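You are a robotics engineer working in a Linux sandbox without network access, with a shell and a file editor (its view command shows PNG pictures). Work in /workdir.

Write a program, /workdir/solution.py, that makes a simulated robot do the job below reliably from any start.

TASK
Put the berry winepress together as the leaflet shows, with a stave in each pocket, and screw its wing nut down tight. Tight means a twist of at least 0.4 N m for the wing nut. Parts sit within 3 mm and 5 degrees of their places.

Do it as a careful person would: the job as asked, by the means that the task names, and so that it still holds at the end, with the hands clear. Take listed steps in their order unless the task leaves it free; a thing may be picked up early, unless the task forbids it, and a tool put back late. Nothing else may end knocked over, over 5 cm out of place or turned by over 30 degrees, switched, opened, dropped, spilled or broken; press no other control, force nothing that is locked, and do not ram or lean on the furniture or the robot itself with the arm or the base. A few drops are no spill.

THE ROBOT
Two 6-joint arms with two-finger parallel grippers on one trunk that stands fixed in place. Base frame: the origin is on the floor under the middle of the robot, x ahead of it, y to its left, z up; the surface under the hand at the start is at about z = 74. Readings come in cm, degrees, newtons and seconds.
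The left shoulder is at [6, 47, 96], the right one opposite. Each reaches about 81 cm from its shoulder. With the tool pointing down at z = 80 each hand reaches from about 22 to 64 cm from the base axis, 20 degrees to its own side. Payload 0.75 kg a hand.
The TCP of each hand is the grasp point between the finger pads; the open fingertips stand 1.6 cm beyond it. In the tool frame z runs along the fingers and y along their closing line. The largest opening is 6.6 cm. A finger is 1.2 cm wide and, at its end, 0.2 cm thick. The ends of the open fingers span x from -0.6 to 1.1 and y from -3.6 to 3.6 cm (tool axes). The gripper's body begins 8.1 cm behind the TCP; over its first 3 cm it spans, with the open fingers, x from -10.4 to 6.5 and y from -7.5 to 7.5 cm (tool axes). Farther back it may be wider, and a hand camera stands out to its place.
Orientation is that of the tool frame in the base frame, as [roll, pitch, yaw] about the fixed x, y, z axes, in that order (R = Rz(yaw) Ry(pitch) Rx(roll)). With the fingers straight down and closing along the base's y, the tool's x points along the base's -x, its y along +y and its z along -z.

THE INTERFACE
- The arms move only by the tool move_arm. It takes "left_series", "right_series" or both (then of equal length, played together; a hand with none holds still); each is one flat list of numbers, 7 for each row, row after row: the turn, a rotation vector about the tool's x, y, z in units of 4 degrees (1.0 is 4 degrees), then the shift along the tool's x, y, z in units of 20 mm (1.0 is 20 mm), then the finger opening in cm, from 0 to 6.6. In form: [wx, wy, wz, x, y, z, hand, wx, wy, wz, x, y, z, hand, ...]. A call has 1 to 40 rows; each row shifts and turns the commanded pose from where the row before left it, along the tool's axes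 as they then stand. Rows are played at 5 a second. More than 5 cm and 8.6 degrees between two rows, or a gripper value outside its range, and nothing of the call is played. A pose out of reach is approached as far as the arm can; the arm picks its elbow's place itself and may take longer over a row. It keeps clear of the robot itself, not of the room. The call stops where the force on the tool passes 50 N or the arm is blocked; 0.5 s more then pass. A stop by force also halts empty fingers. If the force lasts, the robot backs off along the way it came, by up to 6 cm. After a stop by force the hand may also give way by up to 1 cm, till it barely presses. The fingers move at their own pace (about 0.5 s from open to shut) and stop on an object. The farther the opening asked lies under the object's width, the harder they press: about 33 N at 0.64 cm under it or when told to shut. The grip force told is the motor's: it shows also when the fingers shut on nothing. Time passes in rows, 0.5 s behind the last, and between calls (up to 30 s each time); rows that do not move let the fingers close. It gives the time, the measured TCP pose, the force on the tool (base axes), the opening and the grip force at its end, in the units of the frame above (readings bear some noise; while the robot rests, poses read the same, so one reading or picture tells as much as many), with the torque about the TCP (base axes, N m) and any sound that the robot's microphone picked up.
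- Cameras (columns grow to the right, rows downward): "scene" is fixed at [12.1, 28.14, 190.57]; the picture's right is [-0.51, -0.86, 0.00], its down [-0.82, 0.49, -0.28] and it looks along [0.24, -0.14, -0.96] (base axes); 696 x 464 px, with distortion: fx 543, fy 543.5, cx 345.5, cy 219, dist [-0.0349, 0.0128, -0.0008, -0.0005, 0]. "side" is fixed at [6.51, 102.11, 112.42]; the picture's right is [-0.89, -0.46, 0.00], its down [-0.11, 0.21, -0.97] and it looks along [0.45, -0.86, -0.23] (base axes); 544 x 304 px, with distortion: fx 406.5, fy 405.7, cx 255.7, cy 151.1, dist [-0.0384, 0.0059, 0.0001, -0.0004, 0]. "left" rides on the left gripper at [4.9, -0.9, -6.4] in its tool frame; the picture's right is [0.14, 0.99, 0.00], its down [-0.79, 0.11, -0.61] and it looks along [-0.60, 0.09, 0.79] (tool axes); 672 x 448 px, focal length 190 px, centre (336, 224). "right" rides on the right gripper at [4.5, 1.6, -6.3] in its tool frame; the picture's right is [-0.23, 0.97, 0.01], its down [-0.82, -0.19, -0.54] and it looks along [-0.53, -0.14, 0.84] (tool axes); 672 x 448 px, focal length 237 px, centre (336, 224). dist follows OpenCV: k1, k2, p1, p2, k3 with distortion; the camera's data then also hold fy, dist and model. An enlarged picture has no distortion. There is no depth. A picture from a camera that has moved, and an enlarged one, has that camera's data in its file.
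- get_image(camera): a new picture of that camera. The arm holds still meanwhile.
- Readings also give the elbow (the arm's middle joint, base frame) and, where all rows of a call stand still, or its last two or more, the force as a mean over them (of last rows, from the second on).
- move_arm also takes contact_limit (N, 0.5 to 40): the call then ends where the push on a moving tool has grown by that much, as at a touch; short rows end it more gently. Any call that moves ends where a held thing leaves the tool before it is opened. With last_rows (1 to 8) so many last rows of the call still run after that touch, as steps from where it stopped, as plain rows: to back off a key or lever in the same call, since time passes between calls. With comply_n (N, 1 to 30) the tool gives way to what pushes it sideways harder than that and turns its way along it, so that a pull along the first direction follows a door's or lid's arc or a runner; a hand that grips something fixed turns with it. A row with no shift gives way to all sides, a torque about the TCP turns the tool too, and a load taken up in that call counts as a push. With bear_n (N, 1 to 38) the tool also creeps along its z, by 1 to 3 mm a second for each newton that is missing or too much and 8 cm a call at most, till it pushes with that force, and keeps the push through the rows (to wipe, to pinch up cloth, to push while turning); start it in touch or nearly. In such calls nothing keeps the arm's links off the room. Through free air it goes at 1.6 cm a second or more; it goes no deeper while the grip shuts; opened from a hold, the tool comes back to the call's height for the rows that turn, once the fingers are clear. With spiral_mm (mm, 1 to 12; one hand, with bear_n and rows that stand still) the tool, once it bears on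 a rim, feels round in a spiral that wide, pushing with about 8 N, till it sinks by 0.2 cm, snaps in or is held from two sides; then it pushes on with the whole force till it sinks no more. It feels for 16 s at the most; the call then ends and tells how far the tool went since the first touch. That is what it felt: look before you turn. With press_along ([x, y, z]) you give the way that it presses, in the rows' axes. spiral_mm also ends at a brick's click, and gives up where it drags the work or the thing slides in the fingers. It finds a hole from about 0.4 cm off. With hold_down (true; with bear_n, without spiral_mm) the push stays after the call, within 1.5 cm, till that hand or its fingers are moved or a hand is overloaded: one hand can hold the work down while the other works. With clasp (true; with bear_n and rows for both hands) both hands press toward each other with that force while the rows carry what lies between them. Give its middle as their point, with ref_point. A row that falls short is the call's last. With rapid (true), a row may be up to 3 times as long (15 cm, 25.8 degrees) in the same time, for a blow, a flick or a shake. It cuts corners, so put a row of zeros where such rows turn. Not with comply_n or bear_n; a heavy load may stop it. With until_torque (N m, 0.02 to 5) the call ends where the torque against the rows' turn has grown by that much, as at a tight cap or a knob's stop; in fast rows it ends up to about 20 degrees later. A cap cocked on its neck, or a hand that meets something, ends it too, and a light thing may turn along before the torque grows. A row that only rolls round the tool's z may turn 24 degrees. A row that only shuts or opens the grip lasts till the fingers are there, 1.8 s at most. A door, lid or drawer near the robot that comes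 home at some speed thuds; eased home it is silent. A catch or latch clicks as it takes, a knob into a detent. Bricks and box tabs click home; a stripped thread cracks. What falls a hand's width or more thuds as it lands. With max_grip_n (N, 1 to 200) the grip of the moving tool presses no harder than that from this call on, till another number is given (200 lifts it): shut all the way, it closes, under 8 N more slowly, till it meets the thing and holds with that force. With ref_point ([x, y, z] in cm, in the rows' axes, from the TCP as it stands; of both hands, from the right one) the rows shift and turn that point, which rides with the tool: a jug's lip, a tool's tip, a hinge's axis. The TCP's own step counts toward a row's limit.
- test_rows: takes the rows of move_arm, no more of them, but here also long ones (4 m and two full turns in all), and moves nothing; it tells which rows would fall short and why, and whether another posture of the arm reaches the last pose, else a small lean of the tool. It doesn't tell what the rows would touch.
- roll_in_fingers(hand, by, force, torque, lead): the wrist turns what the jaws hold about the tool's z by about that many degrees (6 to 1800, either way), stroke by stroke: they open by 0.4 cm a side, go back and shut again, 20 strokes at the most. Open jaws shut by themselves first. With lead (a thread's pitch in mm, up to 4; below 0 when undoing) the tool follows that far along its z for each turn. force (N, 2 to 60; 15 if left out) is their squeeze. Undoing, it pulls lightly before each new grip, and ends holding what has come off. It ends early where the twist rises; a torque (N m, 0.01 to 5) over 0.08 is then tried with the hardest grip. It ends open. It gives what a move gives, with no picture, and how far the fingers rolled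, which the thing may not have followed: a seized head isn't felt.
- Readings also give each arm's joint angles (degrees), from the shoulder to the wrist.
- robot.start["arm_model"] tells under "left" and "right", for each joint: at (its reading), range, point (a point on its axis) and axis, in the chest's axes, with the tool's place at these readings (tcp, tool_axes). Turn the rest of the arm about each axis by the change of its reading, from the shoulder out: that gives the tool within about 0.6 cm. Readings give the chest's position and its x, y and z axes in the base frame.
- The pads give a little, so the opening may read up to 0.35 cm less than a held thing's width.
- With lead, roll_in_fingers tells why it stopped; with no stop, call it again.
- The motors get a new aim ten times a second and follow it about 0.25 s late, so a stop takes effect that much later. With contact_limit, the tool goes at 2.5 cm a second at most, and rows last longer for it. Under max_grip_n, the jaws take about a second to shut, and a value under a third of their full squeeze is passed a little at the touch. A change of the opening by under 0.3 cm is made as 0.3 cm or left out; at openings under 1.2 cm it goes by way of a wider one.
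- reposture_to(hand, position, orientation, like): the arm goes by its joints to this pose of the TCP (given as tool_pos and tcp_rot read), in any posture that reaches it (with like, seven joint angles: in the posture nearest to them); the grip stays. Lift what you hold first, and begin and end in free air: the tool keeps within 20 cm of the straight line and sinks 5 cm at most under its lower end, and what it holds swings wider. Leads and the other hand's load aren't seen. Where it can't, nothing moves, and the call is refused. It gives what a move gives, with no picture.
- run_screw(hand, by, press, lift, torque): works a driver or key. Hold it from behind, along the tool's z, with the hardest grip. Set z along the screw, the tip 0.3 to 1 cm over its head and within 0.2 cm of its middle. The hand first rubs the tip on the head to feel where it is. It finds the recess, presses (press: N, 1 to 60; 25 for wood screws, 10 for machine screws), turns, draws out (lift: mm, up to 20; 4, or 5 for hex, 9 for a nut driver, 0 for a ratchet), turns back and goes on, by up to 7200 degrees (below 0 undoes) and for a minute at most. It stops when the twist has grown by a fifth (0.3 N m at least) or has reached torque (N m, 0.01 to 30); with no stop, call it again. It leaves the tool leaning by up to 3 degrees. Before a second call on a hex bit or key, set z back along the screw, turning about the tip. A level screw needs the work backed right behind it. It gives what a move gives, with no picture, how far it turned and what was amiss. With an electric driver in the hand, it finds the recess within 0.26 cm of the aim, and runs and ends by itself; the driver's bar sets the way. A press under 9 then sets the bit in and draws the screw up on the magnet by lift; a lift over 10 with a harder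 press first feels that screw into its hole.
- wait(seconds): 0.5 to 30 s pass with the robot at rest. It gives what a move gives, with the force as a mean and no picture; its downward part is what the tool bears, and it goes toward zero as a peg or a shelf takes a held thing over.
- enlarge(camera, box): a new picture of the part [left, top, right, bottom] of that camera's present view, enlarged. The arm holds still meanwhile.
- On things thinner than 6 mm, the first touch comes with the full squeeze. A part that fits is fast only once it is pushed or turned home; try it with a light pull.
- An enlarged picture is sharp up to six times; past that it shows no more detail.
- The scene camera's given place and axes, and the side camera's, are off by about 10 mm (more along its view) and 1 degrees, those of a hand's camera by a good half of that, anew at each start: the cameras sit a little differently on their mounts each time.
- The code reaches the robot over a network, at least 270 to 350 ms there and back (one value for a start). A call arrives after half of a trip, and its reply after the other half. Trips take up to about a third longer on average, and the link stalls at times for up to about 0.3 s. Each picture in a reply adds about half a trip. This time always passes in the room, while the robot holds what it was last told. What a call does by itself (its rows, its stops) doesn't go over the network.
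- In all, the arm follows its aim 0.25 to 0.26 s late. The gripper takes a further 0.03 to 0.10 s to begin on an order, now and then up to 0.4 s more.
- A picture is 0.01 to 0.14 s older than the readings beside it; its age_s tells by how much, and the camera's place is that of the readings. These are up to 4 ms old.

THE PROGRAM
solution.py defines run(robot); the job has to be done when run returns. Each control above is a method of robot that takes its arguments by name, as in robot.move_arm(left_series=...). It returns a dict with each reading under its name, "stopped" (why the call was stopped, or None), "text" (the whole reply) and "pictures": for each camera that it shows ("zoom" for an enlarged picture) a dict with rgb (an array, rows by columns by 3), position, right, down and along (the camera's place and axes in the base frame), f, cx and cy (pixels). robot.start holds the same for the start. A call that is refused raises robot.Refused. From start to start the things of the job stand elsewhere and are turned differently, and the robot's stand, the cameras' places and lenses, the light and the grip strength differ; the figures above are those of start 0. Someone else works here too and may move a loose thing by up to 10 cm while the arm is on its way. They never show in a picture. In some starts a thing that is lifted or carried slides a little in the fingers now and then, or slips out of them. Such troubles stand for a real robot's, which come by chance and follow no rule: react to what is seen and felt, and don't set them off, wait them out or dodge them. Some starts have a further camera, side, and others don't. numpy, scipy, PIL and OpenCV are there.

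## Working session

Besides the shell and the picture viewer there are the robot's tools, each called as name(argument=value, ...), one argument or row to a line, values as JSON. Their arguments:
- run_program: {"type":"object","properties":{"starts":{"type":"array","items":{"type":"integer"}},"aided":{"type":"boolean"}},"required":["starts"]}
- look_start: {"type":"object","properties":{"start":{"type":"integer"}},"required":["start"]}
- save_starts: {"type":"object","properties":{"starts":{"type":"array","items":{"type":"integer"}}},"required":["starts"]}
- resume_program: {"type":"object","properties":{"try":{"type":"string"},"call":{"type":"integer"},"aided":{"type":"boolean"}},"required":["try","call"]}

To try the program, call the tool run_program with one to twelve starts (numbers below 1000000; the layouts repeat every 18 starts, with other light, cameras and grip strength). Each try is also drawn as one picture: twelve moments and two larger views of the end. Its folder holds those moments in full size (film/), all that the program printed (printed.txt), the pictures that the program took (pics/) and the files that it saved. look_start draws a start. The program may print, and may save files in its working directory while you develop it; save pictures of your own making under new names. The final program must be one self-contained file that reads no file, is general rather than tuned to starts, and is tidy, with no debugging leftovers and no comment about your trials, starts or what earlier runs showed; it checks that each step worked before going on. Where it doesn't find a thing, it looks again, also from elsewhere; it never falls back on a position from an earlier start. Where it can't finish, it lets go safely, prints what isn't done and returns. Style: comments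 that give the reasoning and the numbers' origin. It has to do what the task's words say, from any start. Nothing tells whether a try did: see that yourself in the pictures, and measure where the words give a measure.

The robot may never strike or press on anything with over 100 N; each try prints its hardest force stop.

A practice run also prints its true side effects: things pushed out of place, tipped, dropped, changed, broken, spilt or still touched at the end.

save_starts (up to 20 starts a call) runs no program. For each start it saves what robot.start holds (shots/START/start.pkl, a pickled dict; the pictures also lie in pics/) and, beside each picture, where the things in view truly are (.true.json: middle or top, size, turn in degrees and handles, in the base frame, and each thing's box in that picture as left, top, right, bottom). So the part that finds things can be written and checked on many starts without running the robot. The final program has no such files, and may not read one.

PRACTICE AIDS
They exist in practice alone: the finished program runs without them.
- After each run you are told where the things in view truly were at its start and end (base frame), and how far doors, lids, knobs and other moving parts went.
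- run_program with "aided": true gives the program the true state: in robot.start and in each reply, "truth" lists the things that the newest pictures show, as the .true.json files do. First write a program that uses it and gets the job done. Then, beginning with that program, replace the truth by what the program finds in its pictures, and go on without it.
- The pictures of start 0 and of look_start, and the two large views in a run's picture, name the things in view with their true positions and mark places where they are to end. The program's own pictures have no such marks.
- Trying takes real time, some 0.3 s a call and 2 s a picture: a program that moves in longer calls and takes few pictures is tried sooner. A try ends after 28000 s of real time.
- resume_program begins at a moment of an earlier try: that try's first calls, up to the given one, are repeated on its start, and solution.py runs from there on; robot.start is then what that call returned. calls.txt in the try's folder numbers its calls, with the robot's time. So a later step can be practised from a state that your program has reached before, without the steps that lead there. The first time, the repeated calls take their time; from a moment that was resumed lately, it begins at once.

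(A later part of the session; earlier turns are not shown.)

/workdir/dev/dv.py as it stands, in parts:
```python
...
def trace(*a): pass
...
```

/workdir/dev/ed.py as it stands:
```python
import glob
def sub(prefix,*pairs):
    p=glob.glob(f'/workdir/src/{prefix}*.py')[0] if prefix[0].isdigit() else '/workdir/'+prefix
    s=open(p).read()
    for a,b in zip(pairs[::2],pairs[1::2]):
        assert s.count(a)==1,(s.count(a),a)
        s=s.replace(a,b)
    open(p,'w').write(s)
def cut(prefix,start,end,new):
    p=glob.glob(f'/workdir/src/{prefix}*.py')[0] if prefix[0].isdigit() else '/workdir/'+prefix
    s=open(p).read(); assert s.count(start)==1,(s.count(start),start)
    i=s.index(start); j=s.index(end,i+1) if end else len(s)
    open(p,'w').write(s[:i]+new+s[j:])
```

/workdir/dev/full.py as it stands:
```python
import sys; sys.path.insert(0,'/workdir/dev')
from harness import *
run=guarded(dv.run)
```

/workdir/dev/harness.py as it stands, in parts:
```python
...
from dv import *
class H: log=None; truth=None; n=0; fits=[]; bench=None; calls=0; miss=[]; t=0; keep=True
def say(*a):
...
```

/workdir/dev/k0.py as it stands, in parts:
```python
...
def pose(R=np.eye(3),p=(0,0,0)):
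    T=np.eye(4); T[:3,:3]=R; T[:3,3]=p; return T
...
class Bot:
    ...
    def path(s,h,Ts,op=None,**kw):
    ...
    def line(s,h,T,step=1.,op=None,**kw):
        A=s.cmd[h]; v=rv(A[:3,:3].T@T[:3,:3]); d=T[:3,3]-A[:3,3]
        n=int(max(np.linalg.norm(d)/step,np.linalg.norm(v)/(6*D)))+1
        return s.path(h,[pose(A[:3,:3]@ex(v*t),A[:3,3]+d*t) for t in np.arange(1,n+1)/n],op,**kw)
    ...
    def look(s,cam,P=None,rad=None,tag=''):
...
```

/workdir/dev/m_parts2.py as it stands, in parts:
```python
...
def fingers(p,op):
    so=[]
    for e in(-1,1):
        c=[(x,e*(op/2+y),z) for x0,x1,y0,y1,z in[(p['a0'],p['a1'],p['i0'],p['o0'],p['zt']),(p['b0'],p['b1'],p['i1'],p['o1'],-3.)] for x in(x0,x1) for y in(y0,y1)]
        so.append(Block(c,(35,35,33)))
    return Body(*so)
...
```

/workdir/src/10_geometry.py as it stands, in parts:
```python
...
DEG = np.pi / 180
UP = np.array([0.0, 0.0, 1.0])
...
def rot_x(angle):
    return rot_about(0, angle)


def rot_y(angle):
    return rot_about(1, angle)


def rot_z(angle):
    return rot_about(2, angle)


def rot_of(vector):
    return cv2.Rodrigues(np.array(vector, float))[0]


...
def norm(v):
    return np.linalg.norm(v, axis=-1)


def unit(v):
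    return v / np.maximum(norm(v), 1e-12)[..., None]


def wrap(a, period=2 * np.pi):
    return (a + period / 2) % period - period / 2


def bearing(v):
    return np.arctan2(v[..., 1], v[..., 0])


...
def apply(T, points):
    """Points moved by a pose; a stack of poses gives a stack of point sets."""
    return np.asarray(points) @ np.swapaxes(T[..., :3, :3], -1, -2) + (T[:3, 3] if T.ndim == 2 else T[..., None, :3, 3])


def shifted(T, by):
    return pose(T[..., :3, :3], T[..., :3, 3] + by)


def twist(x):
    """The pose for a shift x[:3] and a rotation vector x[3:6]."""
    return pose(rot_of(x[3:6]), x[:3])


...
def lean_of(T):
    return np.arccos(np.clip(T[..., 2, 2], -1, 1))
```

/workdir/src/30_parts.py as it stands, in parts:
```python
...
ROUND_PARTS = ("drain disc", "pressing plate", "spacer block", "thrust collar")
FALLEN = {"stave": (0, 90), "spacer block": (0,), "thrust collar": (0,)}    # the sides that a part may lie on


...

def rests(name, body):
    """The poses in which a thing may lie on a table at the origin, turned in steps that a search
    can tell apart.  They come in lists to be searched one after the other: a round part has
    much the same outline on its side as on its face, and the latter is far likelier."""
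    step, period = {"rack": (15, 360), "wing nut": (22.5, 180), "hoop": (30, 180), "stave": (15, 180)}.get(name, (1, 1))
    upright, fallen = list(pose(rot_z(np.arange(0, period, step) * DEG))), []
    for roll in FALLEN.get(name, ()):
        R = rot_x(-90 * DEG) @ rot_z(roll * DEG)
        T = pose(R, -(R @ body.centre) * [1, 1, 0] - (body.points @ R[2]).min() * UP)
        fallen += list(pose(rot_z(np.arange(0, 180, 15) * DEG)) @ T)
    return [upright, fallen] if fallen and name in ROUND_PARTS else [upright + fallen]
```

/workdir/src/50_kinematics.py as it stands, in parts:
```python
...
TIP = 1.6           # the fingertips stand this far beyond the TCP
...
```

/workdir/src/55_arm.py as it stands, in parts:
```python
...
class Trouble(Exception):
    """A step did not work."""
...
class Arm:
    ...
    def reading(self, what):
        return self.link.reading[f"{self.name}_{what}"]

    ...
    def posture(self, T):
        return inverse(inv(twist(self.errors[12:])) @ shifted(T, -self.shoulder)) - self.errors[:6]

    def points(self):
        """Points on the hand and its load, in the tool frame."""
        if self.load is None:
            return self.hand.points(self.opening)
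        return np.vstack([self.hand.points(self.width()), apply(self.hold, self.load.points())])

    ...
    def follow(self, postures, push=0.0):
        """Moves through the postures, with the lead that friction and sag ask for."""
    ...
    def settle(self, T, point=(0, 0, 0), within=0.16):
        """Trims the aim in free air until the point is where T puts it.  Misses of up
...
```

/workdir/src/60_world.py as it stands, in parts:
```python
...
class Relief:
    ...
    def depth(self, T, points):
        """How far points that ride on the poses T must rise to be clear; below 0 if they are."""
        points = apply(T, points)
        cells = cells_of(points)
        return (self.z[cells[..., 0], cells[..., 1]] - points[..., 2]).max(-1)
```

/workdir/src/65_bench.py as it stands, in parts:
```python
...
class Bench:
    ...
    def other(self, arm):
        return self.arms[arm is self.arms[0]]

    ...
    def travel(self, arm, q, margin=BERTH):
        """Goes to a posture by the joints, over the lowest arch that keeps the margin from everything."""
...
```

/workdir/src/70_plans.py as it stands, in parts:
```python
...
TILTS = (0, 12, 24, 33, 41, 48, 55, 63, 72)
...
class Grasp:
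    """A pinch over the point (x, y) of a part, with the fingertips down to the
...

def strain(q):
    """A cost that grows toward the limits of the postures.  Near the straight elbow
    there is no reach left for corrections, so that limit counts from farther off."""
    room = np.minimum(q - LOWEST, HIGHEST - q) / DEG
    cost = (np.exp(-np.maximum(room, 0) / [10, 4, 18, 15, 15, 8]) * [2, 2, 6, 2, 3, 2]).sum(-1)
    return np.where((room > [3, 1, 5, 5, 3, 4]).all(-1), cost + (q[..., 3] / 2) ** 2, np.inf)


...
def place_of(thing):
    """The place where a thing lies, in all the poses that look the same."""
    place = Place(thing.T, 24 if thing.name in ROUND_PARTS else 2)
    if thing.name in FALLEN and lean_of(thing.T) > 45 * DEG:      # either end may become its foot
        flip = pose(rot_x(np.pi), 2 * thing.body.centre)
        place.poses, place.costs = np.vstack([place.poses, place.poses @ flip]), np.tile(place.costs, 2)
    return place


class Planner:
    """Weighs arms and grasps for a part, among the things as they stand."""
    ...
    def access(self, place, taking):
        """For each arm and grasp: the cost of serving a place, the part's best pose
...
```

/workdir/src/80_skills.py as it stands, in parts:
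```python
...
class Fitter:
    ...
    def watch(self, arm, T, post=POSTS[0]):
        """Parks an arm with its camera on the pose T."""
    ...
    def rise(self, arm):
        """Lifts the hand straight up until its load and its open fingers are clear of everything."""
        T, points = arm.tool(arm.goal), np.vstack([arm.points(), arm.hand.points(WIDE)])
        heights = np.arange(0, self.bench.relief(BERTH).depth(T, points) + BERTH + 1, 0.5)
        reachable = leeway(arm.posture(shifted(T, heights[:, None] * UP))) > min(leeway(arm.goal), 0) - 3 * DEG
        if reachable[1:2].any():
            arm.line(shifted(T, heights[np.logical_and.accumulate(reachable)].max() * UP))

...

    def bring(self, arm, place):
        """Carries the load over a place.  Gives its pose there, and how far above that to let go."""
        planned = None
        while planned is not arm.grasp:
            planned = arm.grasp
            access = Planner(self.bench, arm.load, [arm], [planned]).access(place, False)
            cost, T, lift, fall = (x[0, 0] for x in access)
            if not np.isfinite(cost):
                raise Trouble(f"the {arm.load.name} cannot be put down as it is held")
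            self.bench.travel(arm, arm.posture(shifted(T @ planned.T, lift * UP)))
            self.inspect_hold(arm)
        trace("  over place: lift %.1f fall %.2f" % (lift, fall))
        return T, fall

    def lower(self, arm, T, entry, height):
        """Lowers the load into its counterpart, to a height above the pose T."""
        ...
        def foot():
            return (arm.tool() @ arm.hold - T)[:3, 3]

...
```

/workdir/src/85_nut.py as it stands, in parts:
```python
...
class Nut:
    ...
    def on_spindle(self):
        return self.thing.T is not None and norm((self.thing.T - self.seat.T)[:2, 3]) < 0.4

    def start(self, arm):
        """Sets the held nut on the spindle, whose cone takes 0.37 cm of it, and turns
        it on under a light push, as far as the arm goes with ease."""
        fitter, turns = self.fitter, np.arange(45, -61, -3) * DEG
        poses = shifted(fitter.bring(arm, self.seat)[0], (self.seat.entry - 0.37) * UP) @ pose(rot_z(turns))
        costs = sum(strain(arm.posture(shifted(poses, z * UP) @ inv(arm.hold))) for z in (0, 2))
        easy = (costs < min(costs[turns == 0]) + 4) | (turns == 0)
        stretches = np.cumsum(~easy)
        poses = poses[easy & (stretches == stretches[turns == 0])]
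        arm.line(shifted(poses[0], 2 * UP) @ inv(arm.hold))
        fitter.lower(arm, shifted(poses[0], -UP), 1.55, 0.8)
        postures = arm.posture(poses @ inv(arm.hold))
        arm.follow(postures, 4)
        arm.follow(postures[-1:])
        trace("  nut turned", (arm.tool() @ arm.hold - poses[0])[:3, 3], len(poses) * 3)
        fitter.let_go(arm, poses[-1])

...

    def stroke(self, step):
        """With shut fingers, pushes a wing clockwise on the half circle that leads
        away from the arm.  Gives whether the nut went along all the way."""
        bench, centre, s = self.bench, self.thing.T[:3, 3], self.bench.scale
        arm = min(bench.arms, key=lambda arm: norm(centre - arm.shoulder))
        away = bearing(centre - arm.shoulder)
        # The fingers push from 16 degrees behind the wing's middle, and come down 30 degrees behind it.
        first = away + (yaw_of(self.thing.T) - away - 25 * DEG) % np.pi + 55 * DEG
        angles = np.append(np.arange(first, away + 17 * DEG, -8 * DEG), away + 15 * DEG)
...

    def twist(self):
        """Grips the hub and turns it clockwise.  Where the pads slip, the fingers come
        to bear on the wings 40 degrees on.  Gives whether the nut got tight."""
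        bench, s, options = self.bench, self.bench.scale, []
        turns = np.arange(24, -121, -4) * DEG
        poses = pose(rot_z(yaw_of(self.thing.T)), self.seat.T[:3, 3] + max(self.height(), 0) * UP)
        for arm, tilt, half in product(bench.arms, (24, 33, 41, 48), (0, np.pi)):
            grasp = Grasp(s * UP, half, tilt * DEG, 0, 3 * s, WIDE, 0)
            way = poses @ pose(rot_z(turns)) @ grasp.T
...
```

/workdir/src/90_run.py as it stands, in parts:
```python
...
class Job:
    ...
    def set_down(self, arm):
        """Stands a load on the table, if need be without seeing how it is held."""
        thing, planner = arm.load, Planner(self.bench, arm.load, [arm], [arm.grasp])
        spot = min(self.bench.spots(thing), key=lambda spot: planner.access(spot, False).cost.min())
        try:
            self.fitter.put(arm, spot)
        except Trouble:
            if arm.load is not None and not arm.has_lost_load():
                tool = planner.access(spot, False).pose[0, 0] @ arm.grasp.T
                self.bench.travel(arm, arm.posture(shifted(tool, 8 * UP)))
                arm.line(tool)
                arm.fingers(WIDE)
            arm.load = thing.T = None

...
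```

run_program(
  starts=[102,103,104,105,106,107],
)

```text
start 102: the program ran to its end; ended at 1806 s after 810 calls; force stops 0; side effects: none; picture: runs/052_start102/film.png
truly, at the start (base frame, cm): stave middle [34.4, 25.7, 77.8], turned 92.0 degrees; stave middle [34.6, 21.9, 77.8], turned 91.0 degrees; stave middle [34.7, 18.0, 77.8], turned -84.0 degrees; stave middle [34.9, 14.2, 77.8], turned -88.0 degrees; stave middle [35.0, 10.4, 77.8], turned 92.0 degrees; stave middle [30.3, -10.6, 77.8], turned 86.0 degrees; stave middle [30.0, -14.4, 77.8], turned 86.0 degrees; stave middle [29.7, -18.3, 77.8], turned -98.0 degrees; stave middle [29.4, -22.1, 77.8], turned 86.0 degrees; stave middle [29.1, -25.9, 77.8], turned 86.0 degrees; drain disc middle [39.1, 38.4, 74.0], turned -12.0 degrees; pressing plate middle [55.9, 18.0, 74.9], turned -141.0 degrees; spacer block middle [38.1, -48.7, 74.4], turned -147.0 degrees; thrust collar middle [37.0, -35.2, 73.7], turned -102.0 degrees; hoop middle [53.9, -17.2, 74.9], turned 132.0 degrees; wing nut middle [69.5, -26.0, 74.8], turned 112.0 degrees
truly, at the end (base frame, cm): stave middle [50.4, 3.5, 80.2], turned -6.0 degrees; stave middle [46.7, -4.8, 80.3], turned -42.0 degrees; stave middle [53.1, 2.2, 80.2], turned 138.0 degrees; stave middle [45.2, -2.3, 80.3], turned -78.0 degrees; stave middle [54.2, -3.3, 80.2], turned 66.0 degrees; stave middle [54.5, -0.4, 80.2], turned 102.0 degrees; stave middle [52.2, -5.5, 80.2], turned -150.0 degrees; stave middle [45.5, 0.6, 80.2], turned 66.0 degrees; stave middle [49.3, -6.1, 80.2], turned 174.0 degrees; stave middle [47.4, 2.9, 80.2], turned -150.0 degrees; drain disc middle [49.8, -1.3, 79.4], turned -168.0 degrees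; pressing plate middle [49.9, -1.3, 82.0], turned -178.0 degrees; spacer block middle [49.9, -1.3, 84.9], turned 146.0 degrees; thrust collar middle [49.8, -1.3, 86.8], turned 174.0 degrees; hoop middle [49.9, -1.2, 84.6], turned 83.0 degrees; wing nut middle [49.9, -1.3, 89.0], turned -51.0 degrees
The press is together and its nut is tight.

start 103: the program ran to its end; ended at 1939 s after 892 calls; force stops 0; side effects: none; picture: runs/052_start103/film.png
truly, at the start (base frame, cm): stave middle [33.8, 41.5, 78.4], turned 95.0 degrees; stave middle [34.1, 37.3, 78.4], turned 95.0 degrees; stave middle [34.4, 33.1, 78.4], turned 95.0 degrees; stave middle [34.8, 28.9, 78.4], turned 95.0 degrees; stave middle [35.1, 24.6, 78.4], turned 95.0 degrees; stave middle [41.7, -6.1, 78.4], turned 89.0 degrees; stave middle [41.7, -10.3, 78.4], turned 89.0 degrees; stave middle [41.6, -14.6, 78.4], turned 90.0 degrees; stave middle [41.5, -18.8, 78.4], turned 89.0 degrees; stave middle [41.4, -23.1, 78.4], turned 89.0 degrees; drain disc middle [48.6, 58.0, 74.2], turned 16.0 degrees; pressing plate middle [36.7, 14.4, 75.2], turned 145.0 degrees; spacer block middle [67.4, -39.7, 74.7], turned 110.0 degrees; thrust collar middle [61.8, -7.9, 73.9], turned -102.0 degrees; hoop middle [57.0, 30.3, 75.2], turned -25.0 degrees; wing nut middle [51.9, -6.6, 75.1], turned -69.0 degrees
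truly, at the end (base frame, cm): stave middle [55.2, 15.5, 81.1], turned 8.0 degrees; stave middle [53.4, 5.6, 81.1], turned -28.0 degrees; stave middle [51.2, 7.9, 81.1], turned -64.0 degrees; stave middle [58.4, 14.9, 81.1], turned -28.0 degrees; stave middle [52.3, 14.0, 81.1], turned 44.0 degrees; stave middle [61.0, 9.3, 81.1], turned 81.0 degrees; stave middle [60.7, 12.5, 81.1], turned 117.0 degrees; stave middle [50.7, 11.1, 81.1], turned 80.0 degrees; stave middle [59.7, 6.4, 81.1], turned 44.0 degrees; stave middle [56.6, 4.9, 81.1], turned 8.0 degrees; drain disc middle [55.9, 10.3, 80.2], turned 24.0 degrees; pressing plate middle [56.0, 10.1, 83.0], turned -85.0 degrees; spacer block middle [56.0, 10.2, 86.3], turned -152.0 degrees; thrust collar middle [56.0, 10.3, 88.3], turned 69.0 degrees; hoop middle [55.8, 10.1, 86.0], turned -82.0 degrees; wing nut middle [55.9, 10.2, 90.8], turned -61.0 degrees
A step did not work: the drain disc was no longer in its place.
The press is together and its nut is tight.

start 104: the program ran to its end; ended at 1710 s after 854 calls; force stops 0; side effects: none; picture: runs/052_start104/film.png
truly, at the start (base frame, cm): stave middle [39.5, 22.9, 78.8], turned 90.0 degrees; stave middle [39.5, 18.8, 78.8], turned 90.0 degrees; stave middle [39.6, 14.7, 78.8], turned 90.0 degrees; stave middle [39.6, 10.5, 78.8], turned 90.0 degrees; stave middle [39.6, 6.4, 78.8], turned 90.0 degrees; stave middle [30.7, -24.0, 78.8], turned 75.0 degrees; stave middle [29.6, -27.9, 78.8], turned 75.0 degrees; stave middle [28.6, -31.9, 78.8], turned 75.0 degrees; stave middle [27.6, -35.9, 78.8], turned 75.0 degrees; stave middle [26.5, -39.9, 78.8], turned 75.0 degrees; drain disc middle [63.0, 30.0, 74.8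], turned -164.0 degrees; pressing plate middle [54.0, 9.9, 75.7], turned -143.0 degrees; spacer block middle [55.5, -19.1, 75.2], turned -10.0 degrees; thrust collar middle [65.9, -20.6, 74.5], turned -98.0 degrees; hoop middle [58.3, -37.4, 75.7], turned -117.0 degrees; wing nut middle [34.3, -2.0, 75.6], turned 26.0 degrees
truly, at the end (base frame, cm): stave middle [53.6, -1.3, 81.5], turned 169.0 degrees; stave middle [56.5, -2.9, 81.5], turned 134.0 degrees; stave middle [48.8, -9.8, 81.5], turned 133.0 degrees; stave middle [57.2, -8.9, 81.5], turned 61.0 degrees; stave middle [50.5, -1.7, 81.5], turned 25.0 degrees; stave middle [57.7, -5.8, 81.5], turned -83.0 degrees; stave middle [54.8, -11.0, 81.5], turned -155.0 degrees; stave middle [48.1, -3.8, 81.5], turned -119.0 degrees; stave middle [51.6, -11.4, 81.5], turned 168.0 degrees; stave middle [47.5, -7.0, 81.5], turned -83.0 degrees; drain disc middle [52.7, -6.3, 80.6], turned -145.0 degrees; pressing plate middle [52.7, -6.4, 83.3], turned -79.0 degrees; spacer block middle [52.7, -6.4, 86.5], turned -82.0 degrees; thrust collar middle [52.7, -6.3, 88.5], turned -50.0 degrees; hoop middle [52.6, -6.4, 86.2], turned -101.0 degrees; wing nut middle [52.6, -6.4, 90.9], turned -49.0 degrees
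The press is together and its nut is tight.

start 105: the program ran to its end; ended at 1669 s after 816 calls; force stops 0; side effects: none; picture: runs/052_start105/film.png
truly, at the start (base frame, cm): stave middle [34.5, 15.9, 78.5], turned -91.0 degrees; stave middle [34.3, 11.7, 78.5], turned -90.0 degrees; stave middle [34.2, 7.5, 78.5], turned 88.0 degrees; stave middle [34.0, 3.3, 78.5], turned 88.0 degrees; stave middle [33.8, -0.9, 78.5], turned 88.0 degrees; stave middle [31.9, -27.6, 78.5], turned -98.0 degrees; stave middle [31.3, -31.8, 78.5], turned 82.0 degrees; stave middle [30.7, -36.0, 78.5], turned 82.0 degrees; stave middle [30.2, -40.1, 78.5], turned 82.0 degrees; stave middle [29.6, -44.3, 78.5], turned 82.0 degrees; drain disc middle [47.7, 17.6, 74.4], turned 43.0 degrees; pressing plate middle [42.2, -25.9, 75.4], turned 179.0 degrees; spacer block middle [56.0, -20.3, 74.8], turned -4.0 degrees; thrust collar middle [54.2, -46.0, 74.1], turned -56.0 degrees; hoop middle [27.1, -12.7, 75.4], turned -24.0 degrees; wing nut middle [65.3, -45.4, 75.3], turned 20.0 degrees
truly, at the end (base frame, cm): stave middle [50.9, -6.6, 81.3], turned -37.0 degrees; stave middle [52.7, -12.5, 81.3], turned -110.0 degrees; stave middle [42.7, -12.1, 81.3], turned 106.0 degrees; stave middle [44.8, -6.3, 81.3], turned 35.0 degrees; stave middle [47.5, -16.0, 81.3], turned -2.0 degrees; stave middle [42.8, -8.9, 81.3], turned 70.0 degrees; stave middle [52.8, -9.2, 81.3], turned -74.0 degrees; stave middle [50.7, -15.1, 81.3], turned -146.0 degrees; stave middle [44.5, -14.9, 81.3], turned 143.0 degrees; stave middle [47.9, -5.5, 81.3], turned 178.0 degrees; drain disc middle [47.7, -10.7, 80.3], turned 86.0 degrees; pressing plate middle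 [47.8, -10.7, 83.1], turned 42.0 degrees; spacer block middle [47.8, -10.7, 86.4], turned -81.0 degrees; thrust collar middle [47.8, -10.7, 88.4], turned 51.0 degrees; hoop middle [47.6, -10.7, 86.0], turned -90.0 degrees; wing nut middle [47.7, -10.7, 90.8], turned 2.0 degrees
The press is together and its nut is tight.

start 106: the program ran to its end; ended at 1684 s after 778 calls; force stops 0; side effects: none; picture: runs/052_start106/film.png
truly, at the start (base frame, cm): stave middle [48.4, 26.5, 78.9], turned 100.0 degrees; stave middle [49.0, 22.9, 78.9], turned 97.0 degrees; stave middle [49.7, 19.2, 78.9], turned 100.0 degrees; stave middle [50.4, 15.5, 78.9], turned 100.0 degrees; stave middle [51.0, 11.9, 78.9], turned 100.0 degrees; stave middle [36.1, -10.6, 78.9], turned 80.0 degrees; stave middle [35.4, -14.3, 78.9], turned 80.0 degrees; stave middle [34.8, -17.9, 78.9], turned 80.0 degrees; stave middle [34.1, -21.6, 78.9], turned 80.0 degrees; stave middle [33.5, -25.2, 78.9], turned -103.0 degrees; drain disc middle [50.2, 42.2, 75.3], turned 151.0 degrees; pressing plate middle [64.2, 37.4, 76.1], turned 44.0 degrees; spacer block middle [37.0, 8.0, 75.6], turned -93.0 degrees; thrust collar middle [23.7, -20.3, 75.0], turned -168.0 degrees; hoop middle [46.1, -28.2, 76.1], turned 33.0 degrees; wing nut middle [38.8, -42.2, 76.0], turned -21.0 degrees
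truly, at the end (base frame, cm): stave middle [54.5, 3.1, 81.3], turned 167.0 degrees; stave middle [56.9, 1.6, 81.3], turned 131.0 degrees; stave middle [49.9, -4.5, 81.3], turned 131.0 degrees; stave middle [51.6, 2.9, 81.3], turned 23.0 degrees; stave middle [48.9, -1.9, 81.3], turned 95.0 degrees; stave middle [58.0, -1.0, 81.3], turned 95.0 degrees; stave middle [52.3, -6.0, 81.3], turned -13.0 degrees; stave middle [57.4, -3.9, 81.3], turned -122.0 degrees; stave middle [49.5, 1.0, 81.3], turned -121.0 degrees; stave middle [55.2, -5.7, 81.3], turned 23.0 degrees; drain disc middle [53.3, -1.4, 80.5], turned -177.0 degrees; pressing plate middle [53.4, -1.3, 83.0], turned 77.0 degrees; spacer block middle [53.5, -1.5, 85.9], turned -34.0 degrees; thrust collar middle [53.4, -1.5, 87.6], turned 60.0 degrees; hoop middle [53.5, -1.4, 85.5], turned 76.0 degrees; wing nut middle [53.4, -1.4, 89.8], turned 124.0 degrees
The press is together and its nut is tight.

start 107: the program ran to its end; ended at 2167 s after 988 calls; force stops 2, the hardest at 50 N; side effects: none; picture: runs/052_start107/film.png
truly, at the start (base frame, cm): stave middle [48.6, 34.7, 78.6], turned 74.0 degrees; stave middle [47.5, 31.0, 78.6], turned 74.0 degrees; stave middle [46.5, 27.2, 78.6], turned 74.0 degrees; stave middle [45.4, 23.4, 78.6], turned 74.0 degrees; stave middle [44.3, 19.6, 78.6], turned -105.0 degrees; stave middle [47.6, -17.7, 78.6], turned 47.0 degrees; stave middle [44.7, -20.4, 78.6], turned 43.0 degrees; stave middle [41.9, -23.1, 78.6], turned -135.0 degrees; stave middle [39.0, -25.8, 78.6], turned 43.0 degrees; stave middle [36.2, -28.5, 78.6], turned 43.0 degrees; drain disc middle [58.3, 50.0, 74.8], turned -104.0 degrees; pressing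 plate middle [65.8, -31.9, 75.6], turned 177.0 degrees; spacer block middle [32.3, -7.7, 75.2], turned 97.0 degrees; thrust collar middle [42.2, -44.2, 74.5], turned 63.0 degrees; hoop middle [58.9, 28.3, 75.6], turned 98.0 degrees; wing nut middle [67.5, -13.6, 75.5], turned 69.0 degrees
truly, at the end (base frame, cm): stave middle [60.9, 5.0, 81.1], turned -46.0 degrees; stave middle [62.2, 2.3, 81.1], turned 98.0 degrees; stave middle [58.3, 6.4, 81.1], turned 170.0 degrees; stave middle [55.3, 6.0, 81.1], turned 27.0 degrees; stave middle [61.8, -0.8, 81.2], turned -118.0 degrees; stave middle [53.9, -1.8, 81.1], turned 133.0 degrees; stave middle [56.5, -3.3, 81.1], turned 170.0 degrees; stave middle [52.7, 0.9, 81.1], turned -82.0 degrees; stave middle [53.2, 3.8, 81.1], turned -118.0 degrees; stave middle [59.5, -2.8, 81.1], turned -154.0 degrees; drain disc middle [57.3, 1.6, 80.3], turned 171.0 degrees; pressing plate middle [57.4, 1.7, 82.9], turned -88.0 degrees; spacer block middle [57.4, 1.6, 85.9], turned 160.0 degrees; thrust collar middle [57.3, 1.6, 87.8], turned -5.0 degrees; hoop middle [57.8, 1.5, 85.6], turned 78.0 degrees; wing nut middle [64.6, -7.7, 75.4], turned 57.0 degrees
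A step did not work: stopped in row 5 (left hand): the held thing left the tool.
A step did not work: stopped in row 6 (right hand): the held thing left the tool.
A step did not work: a wing nut is not to be found.
A step did not work: a wing nut is not to be found.
A step did not work: a wing nut is not to be found.
A step did not work: a wing nut is not to be found.
A step did not work: a wing nut is not to be found.
A step did not work: stopped in row 6 (right hand): the force on the tool passed its limit at 50 N (the readings are from after the stop).
A step did not work: stopped in row 7 (right hand): the force on the tool passed its limit at 50 N (the readings are from after the stop).
Not done: wing nut.
```

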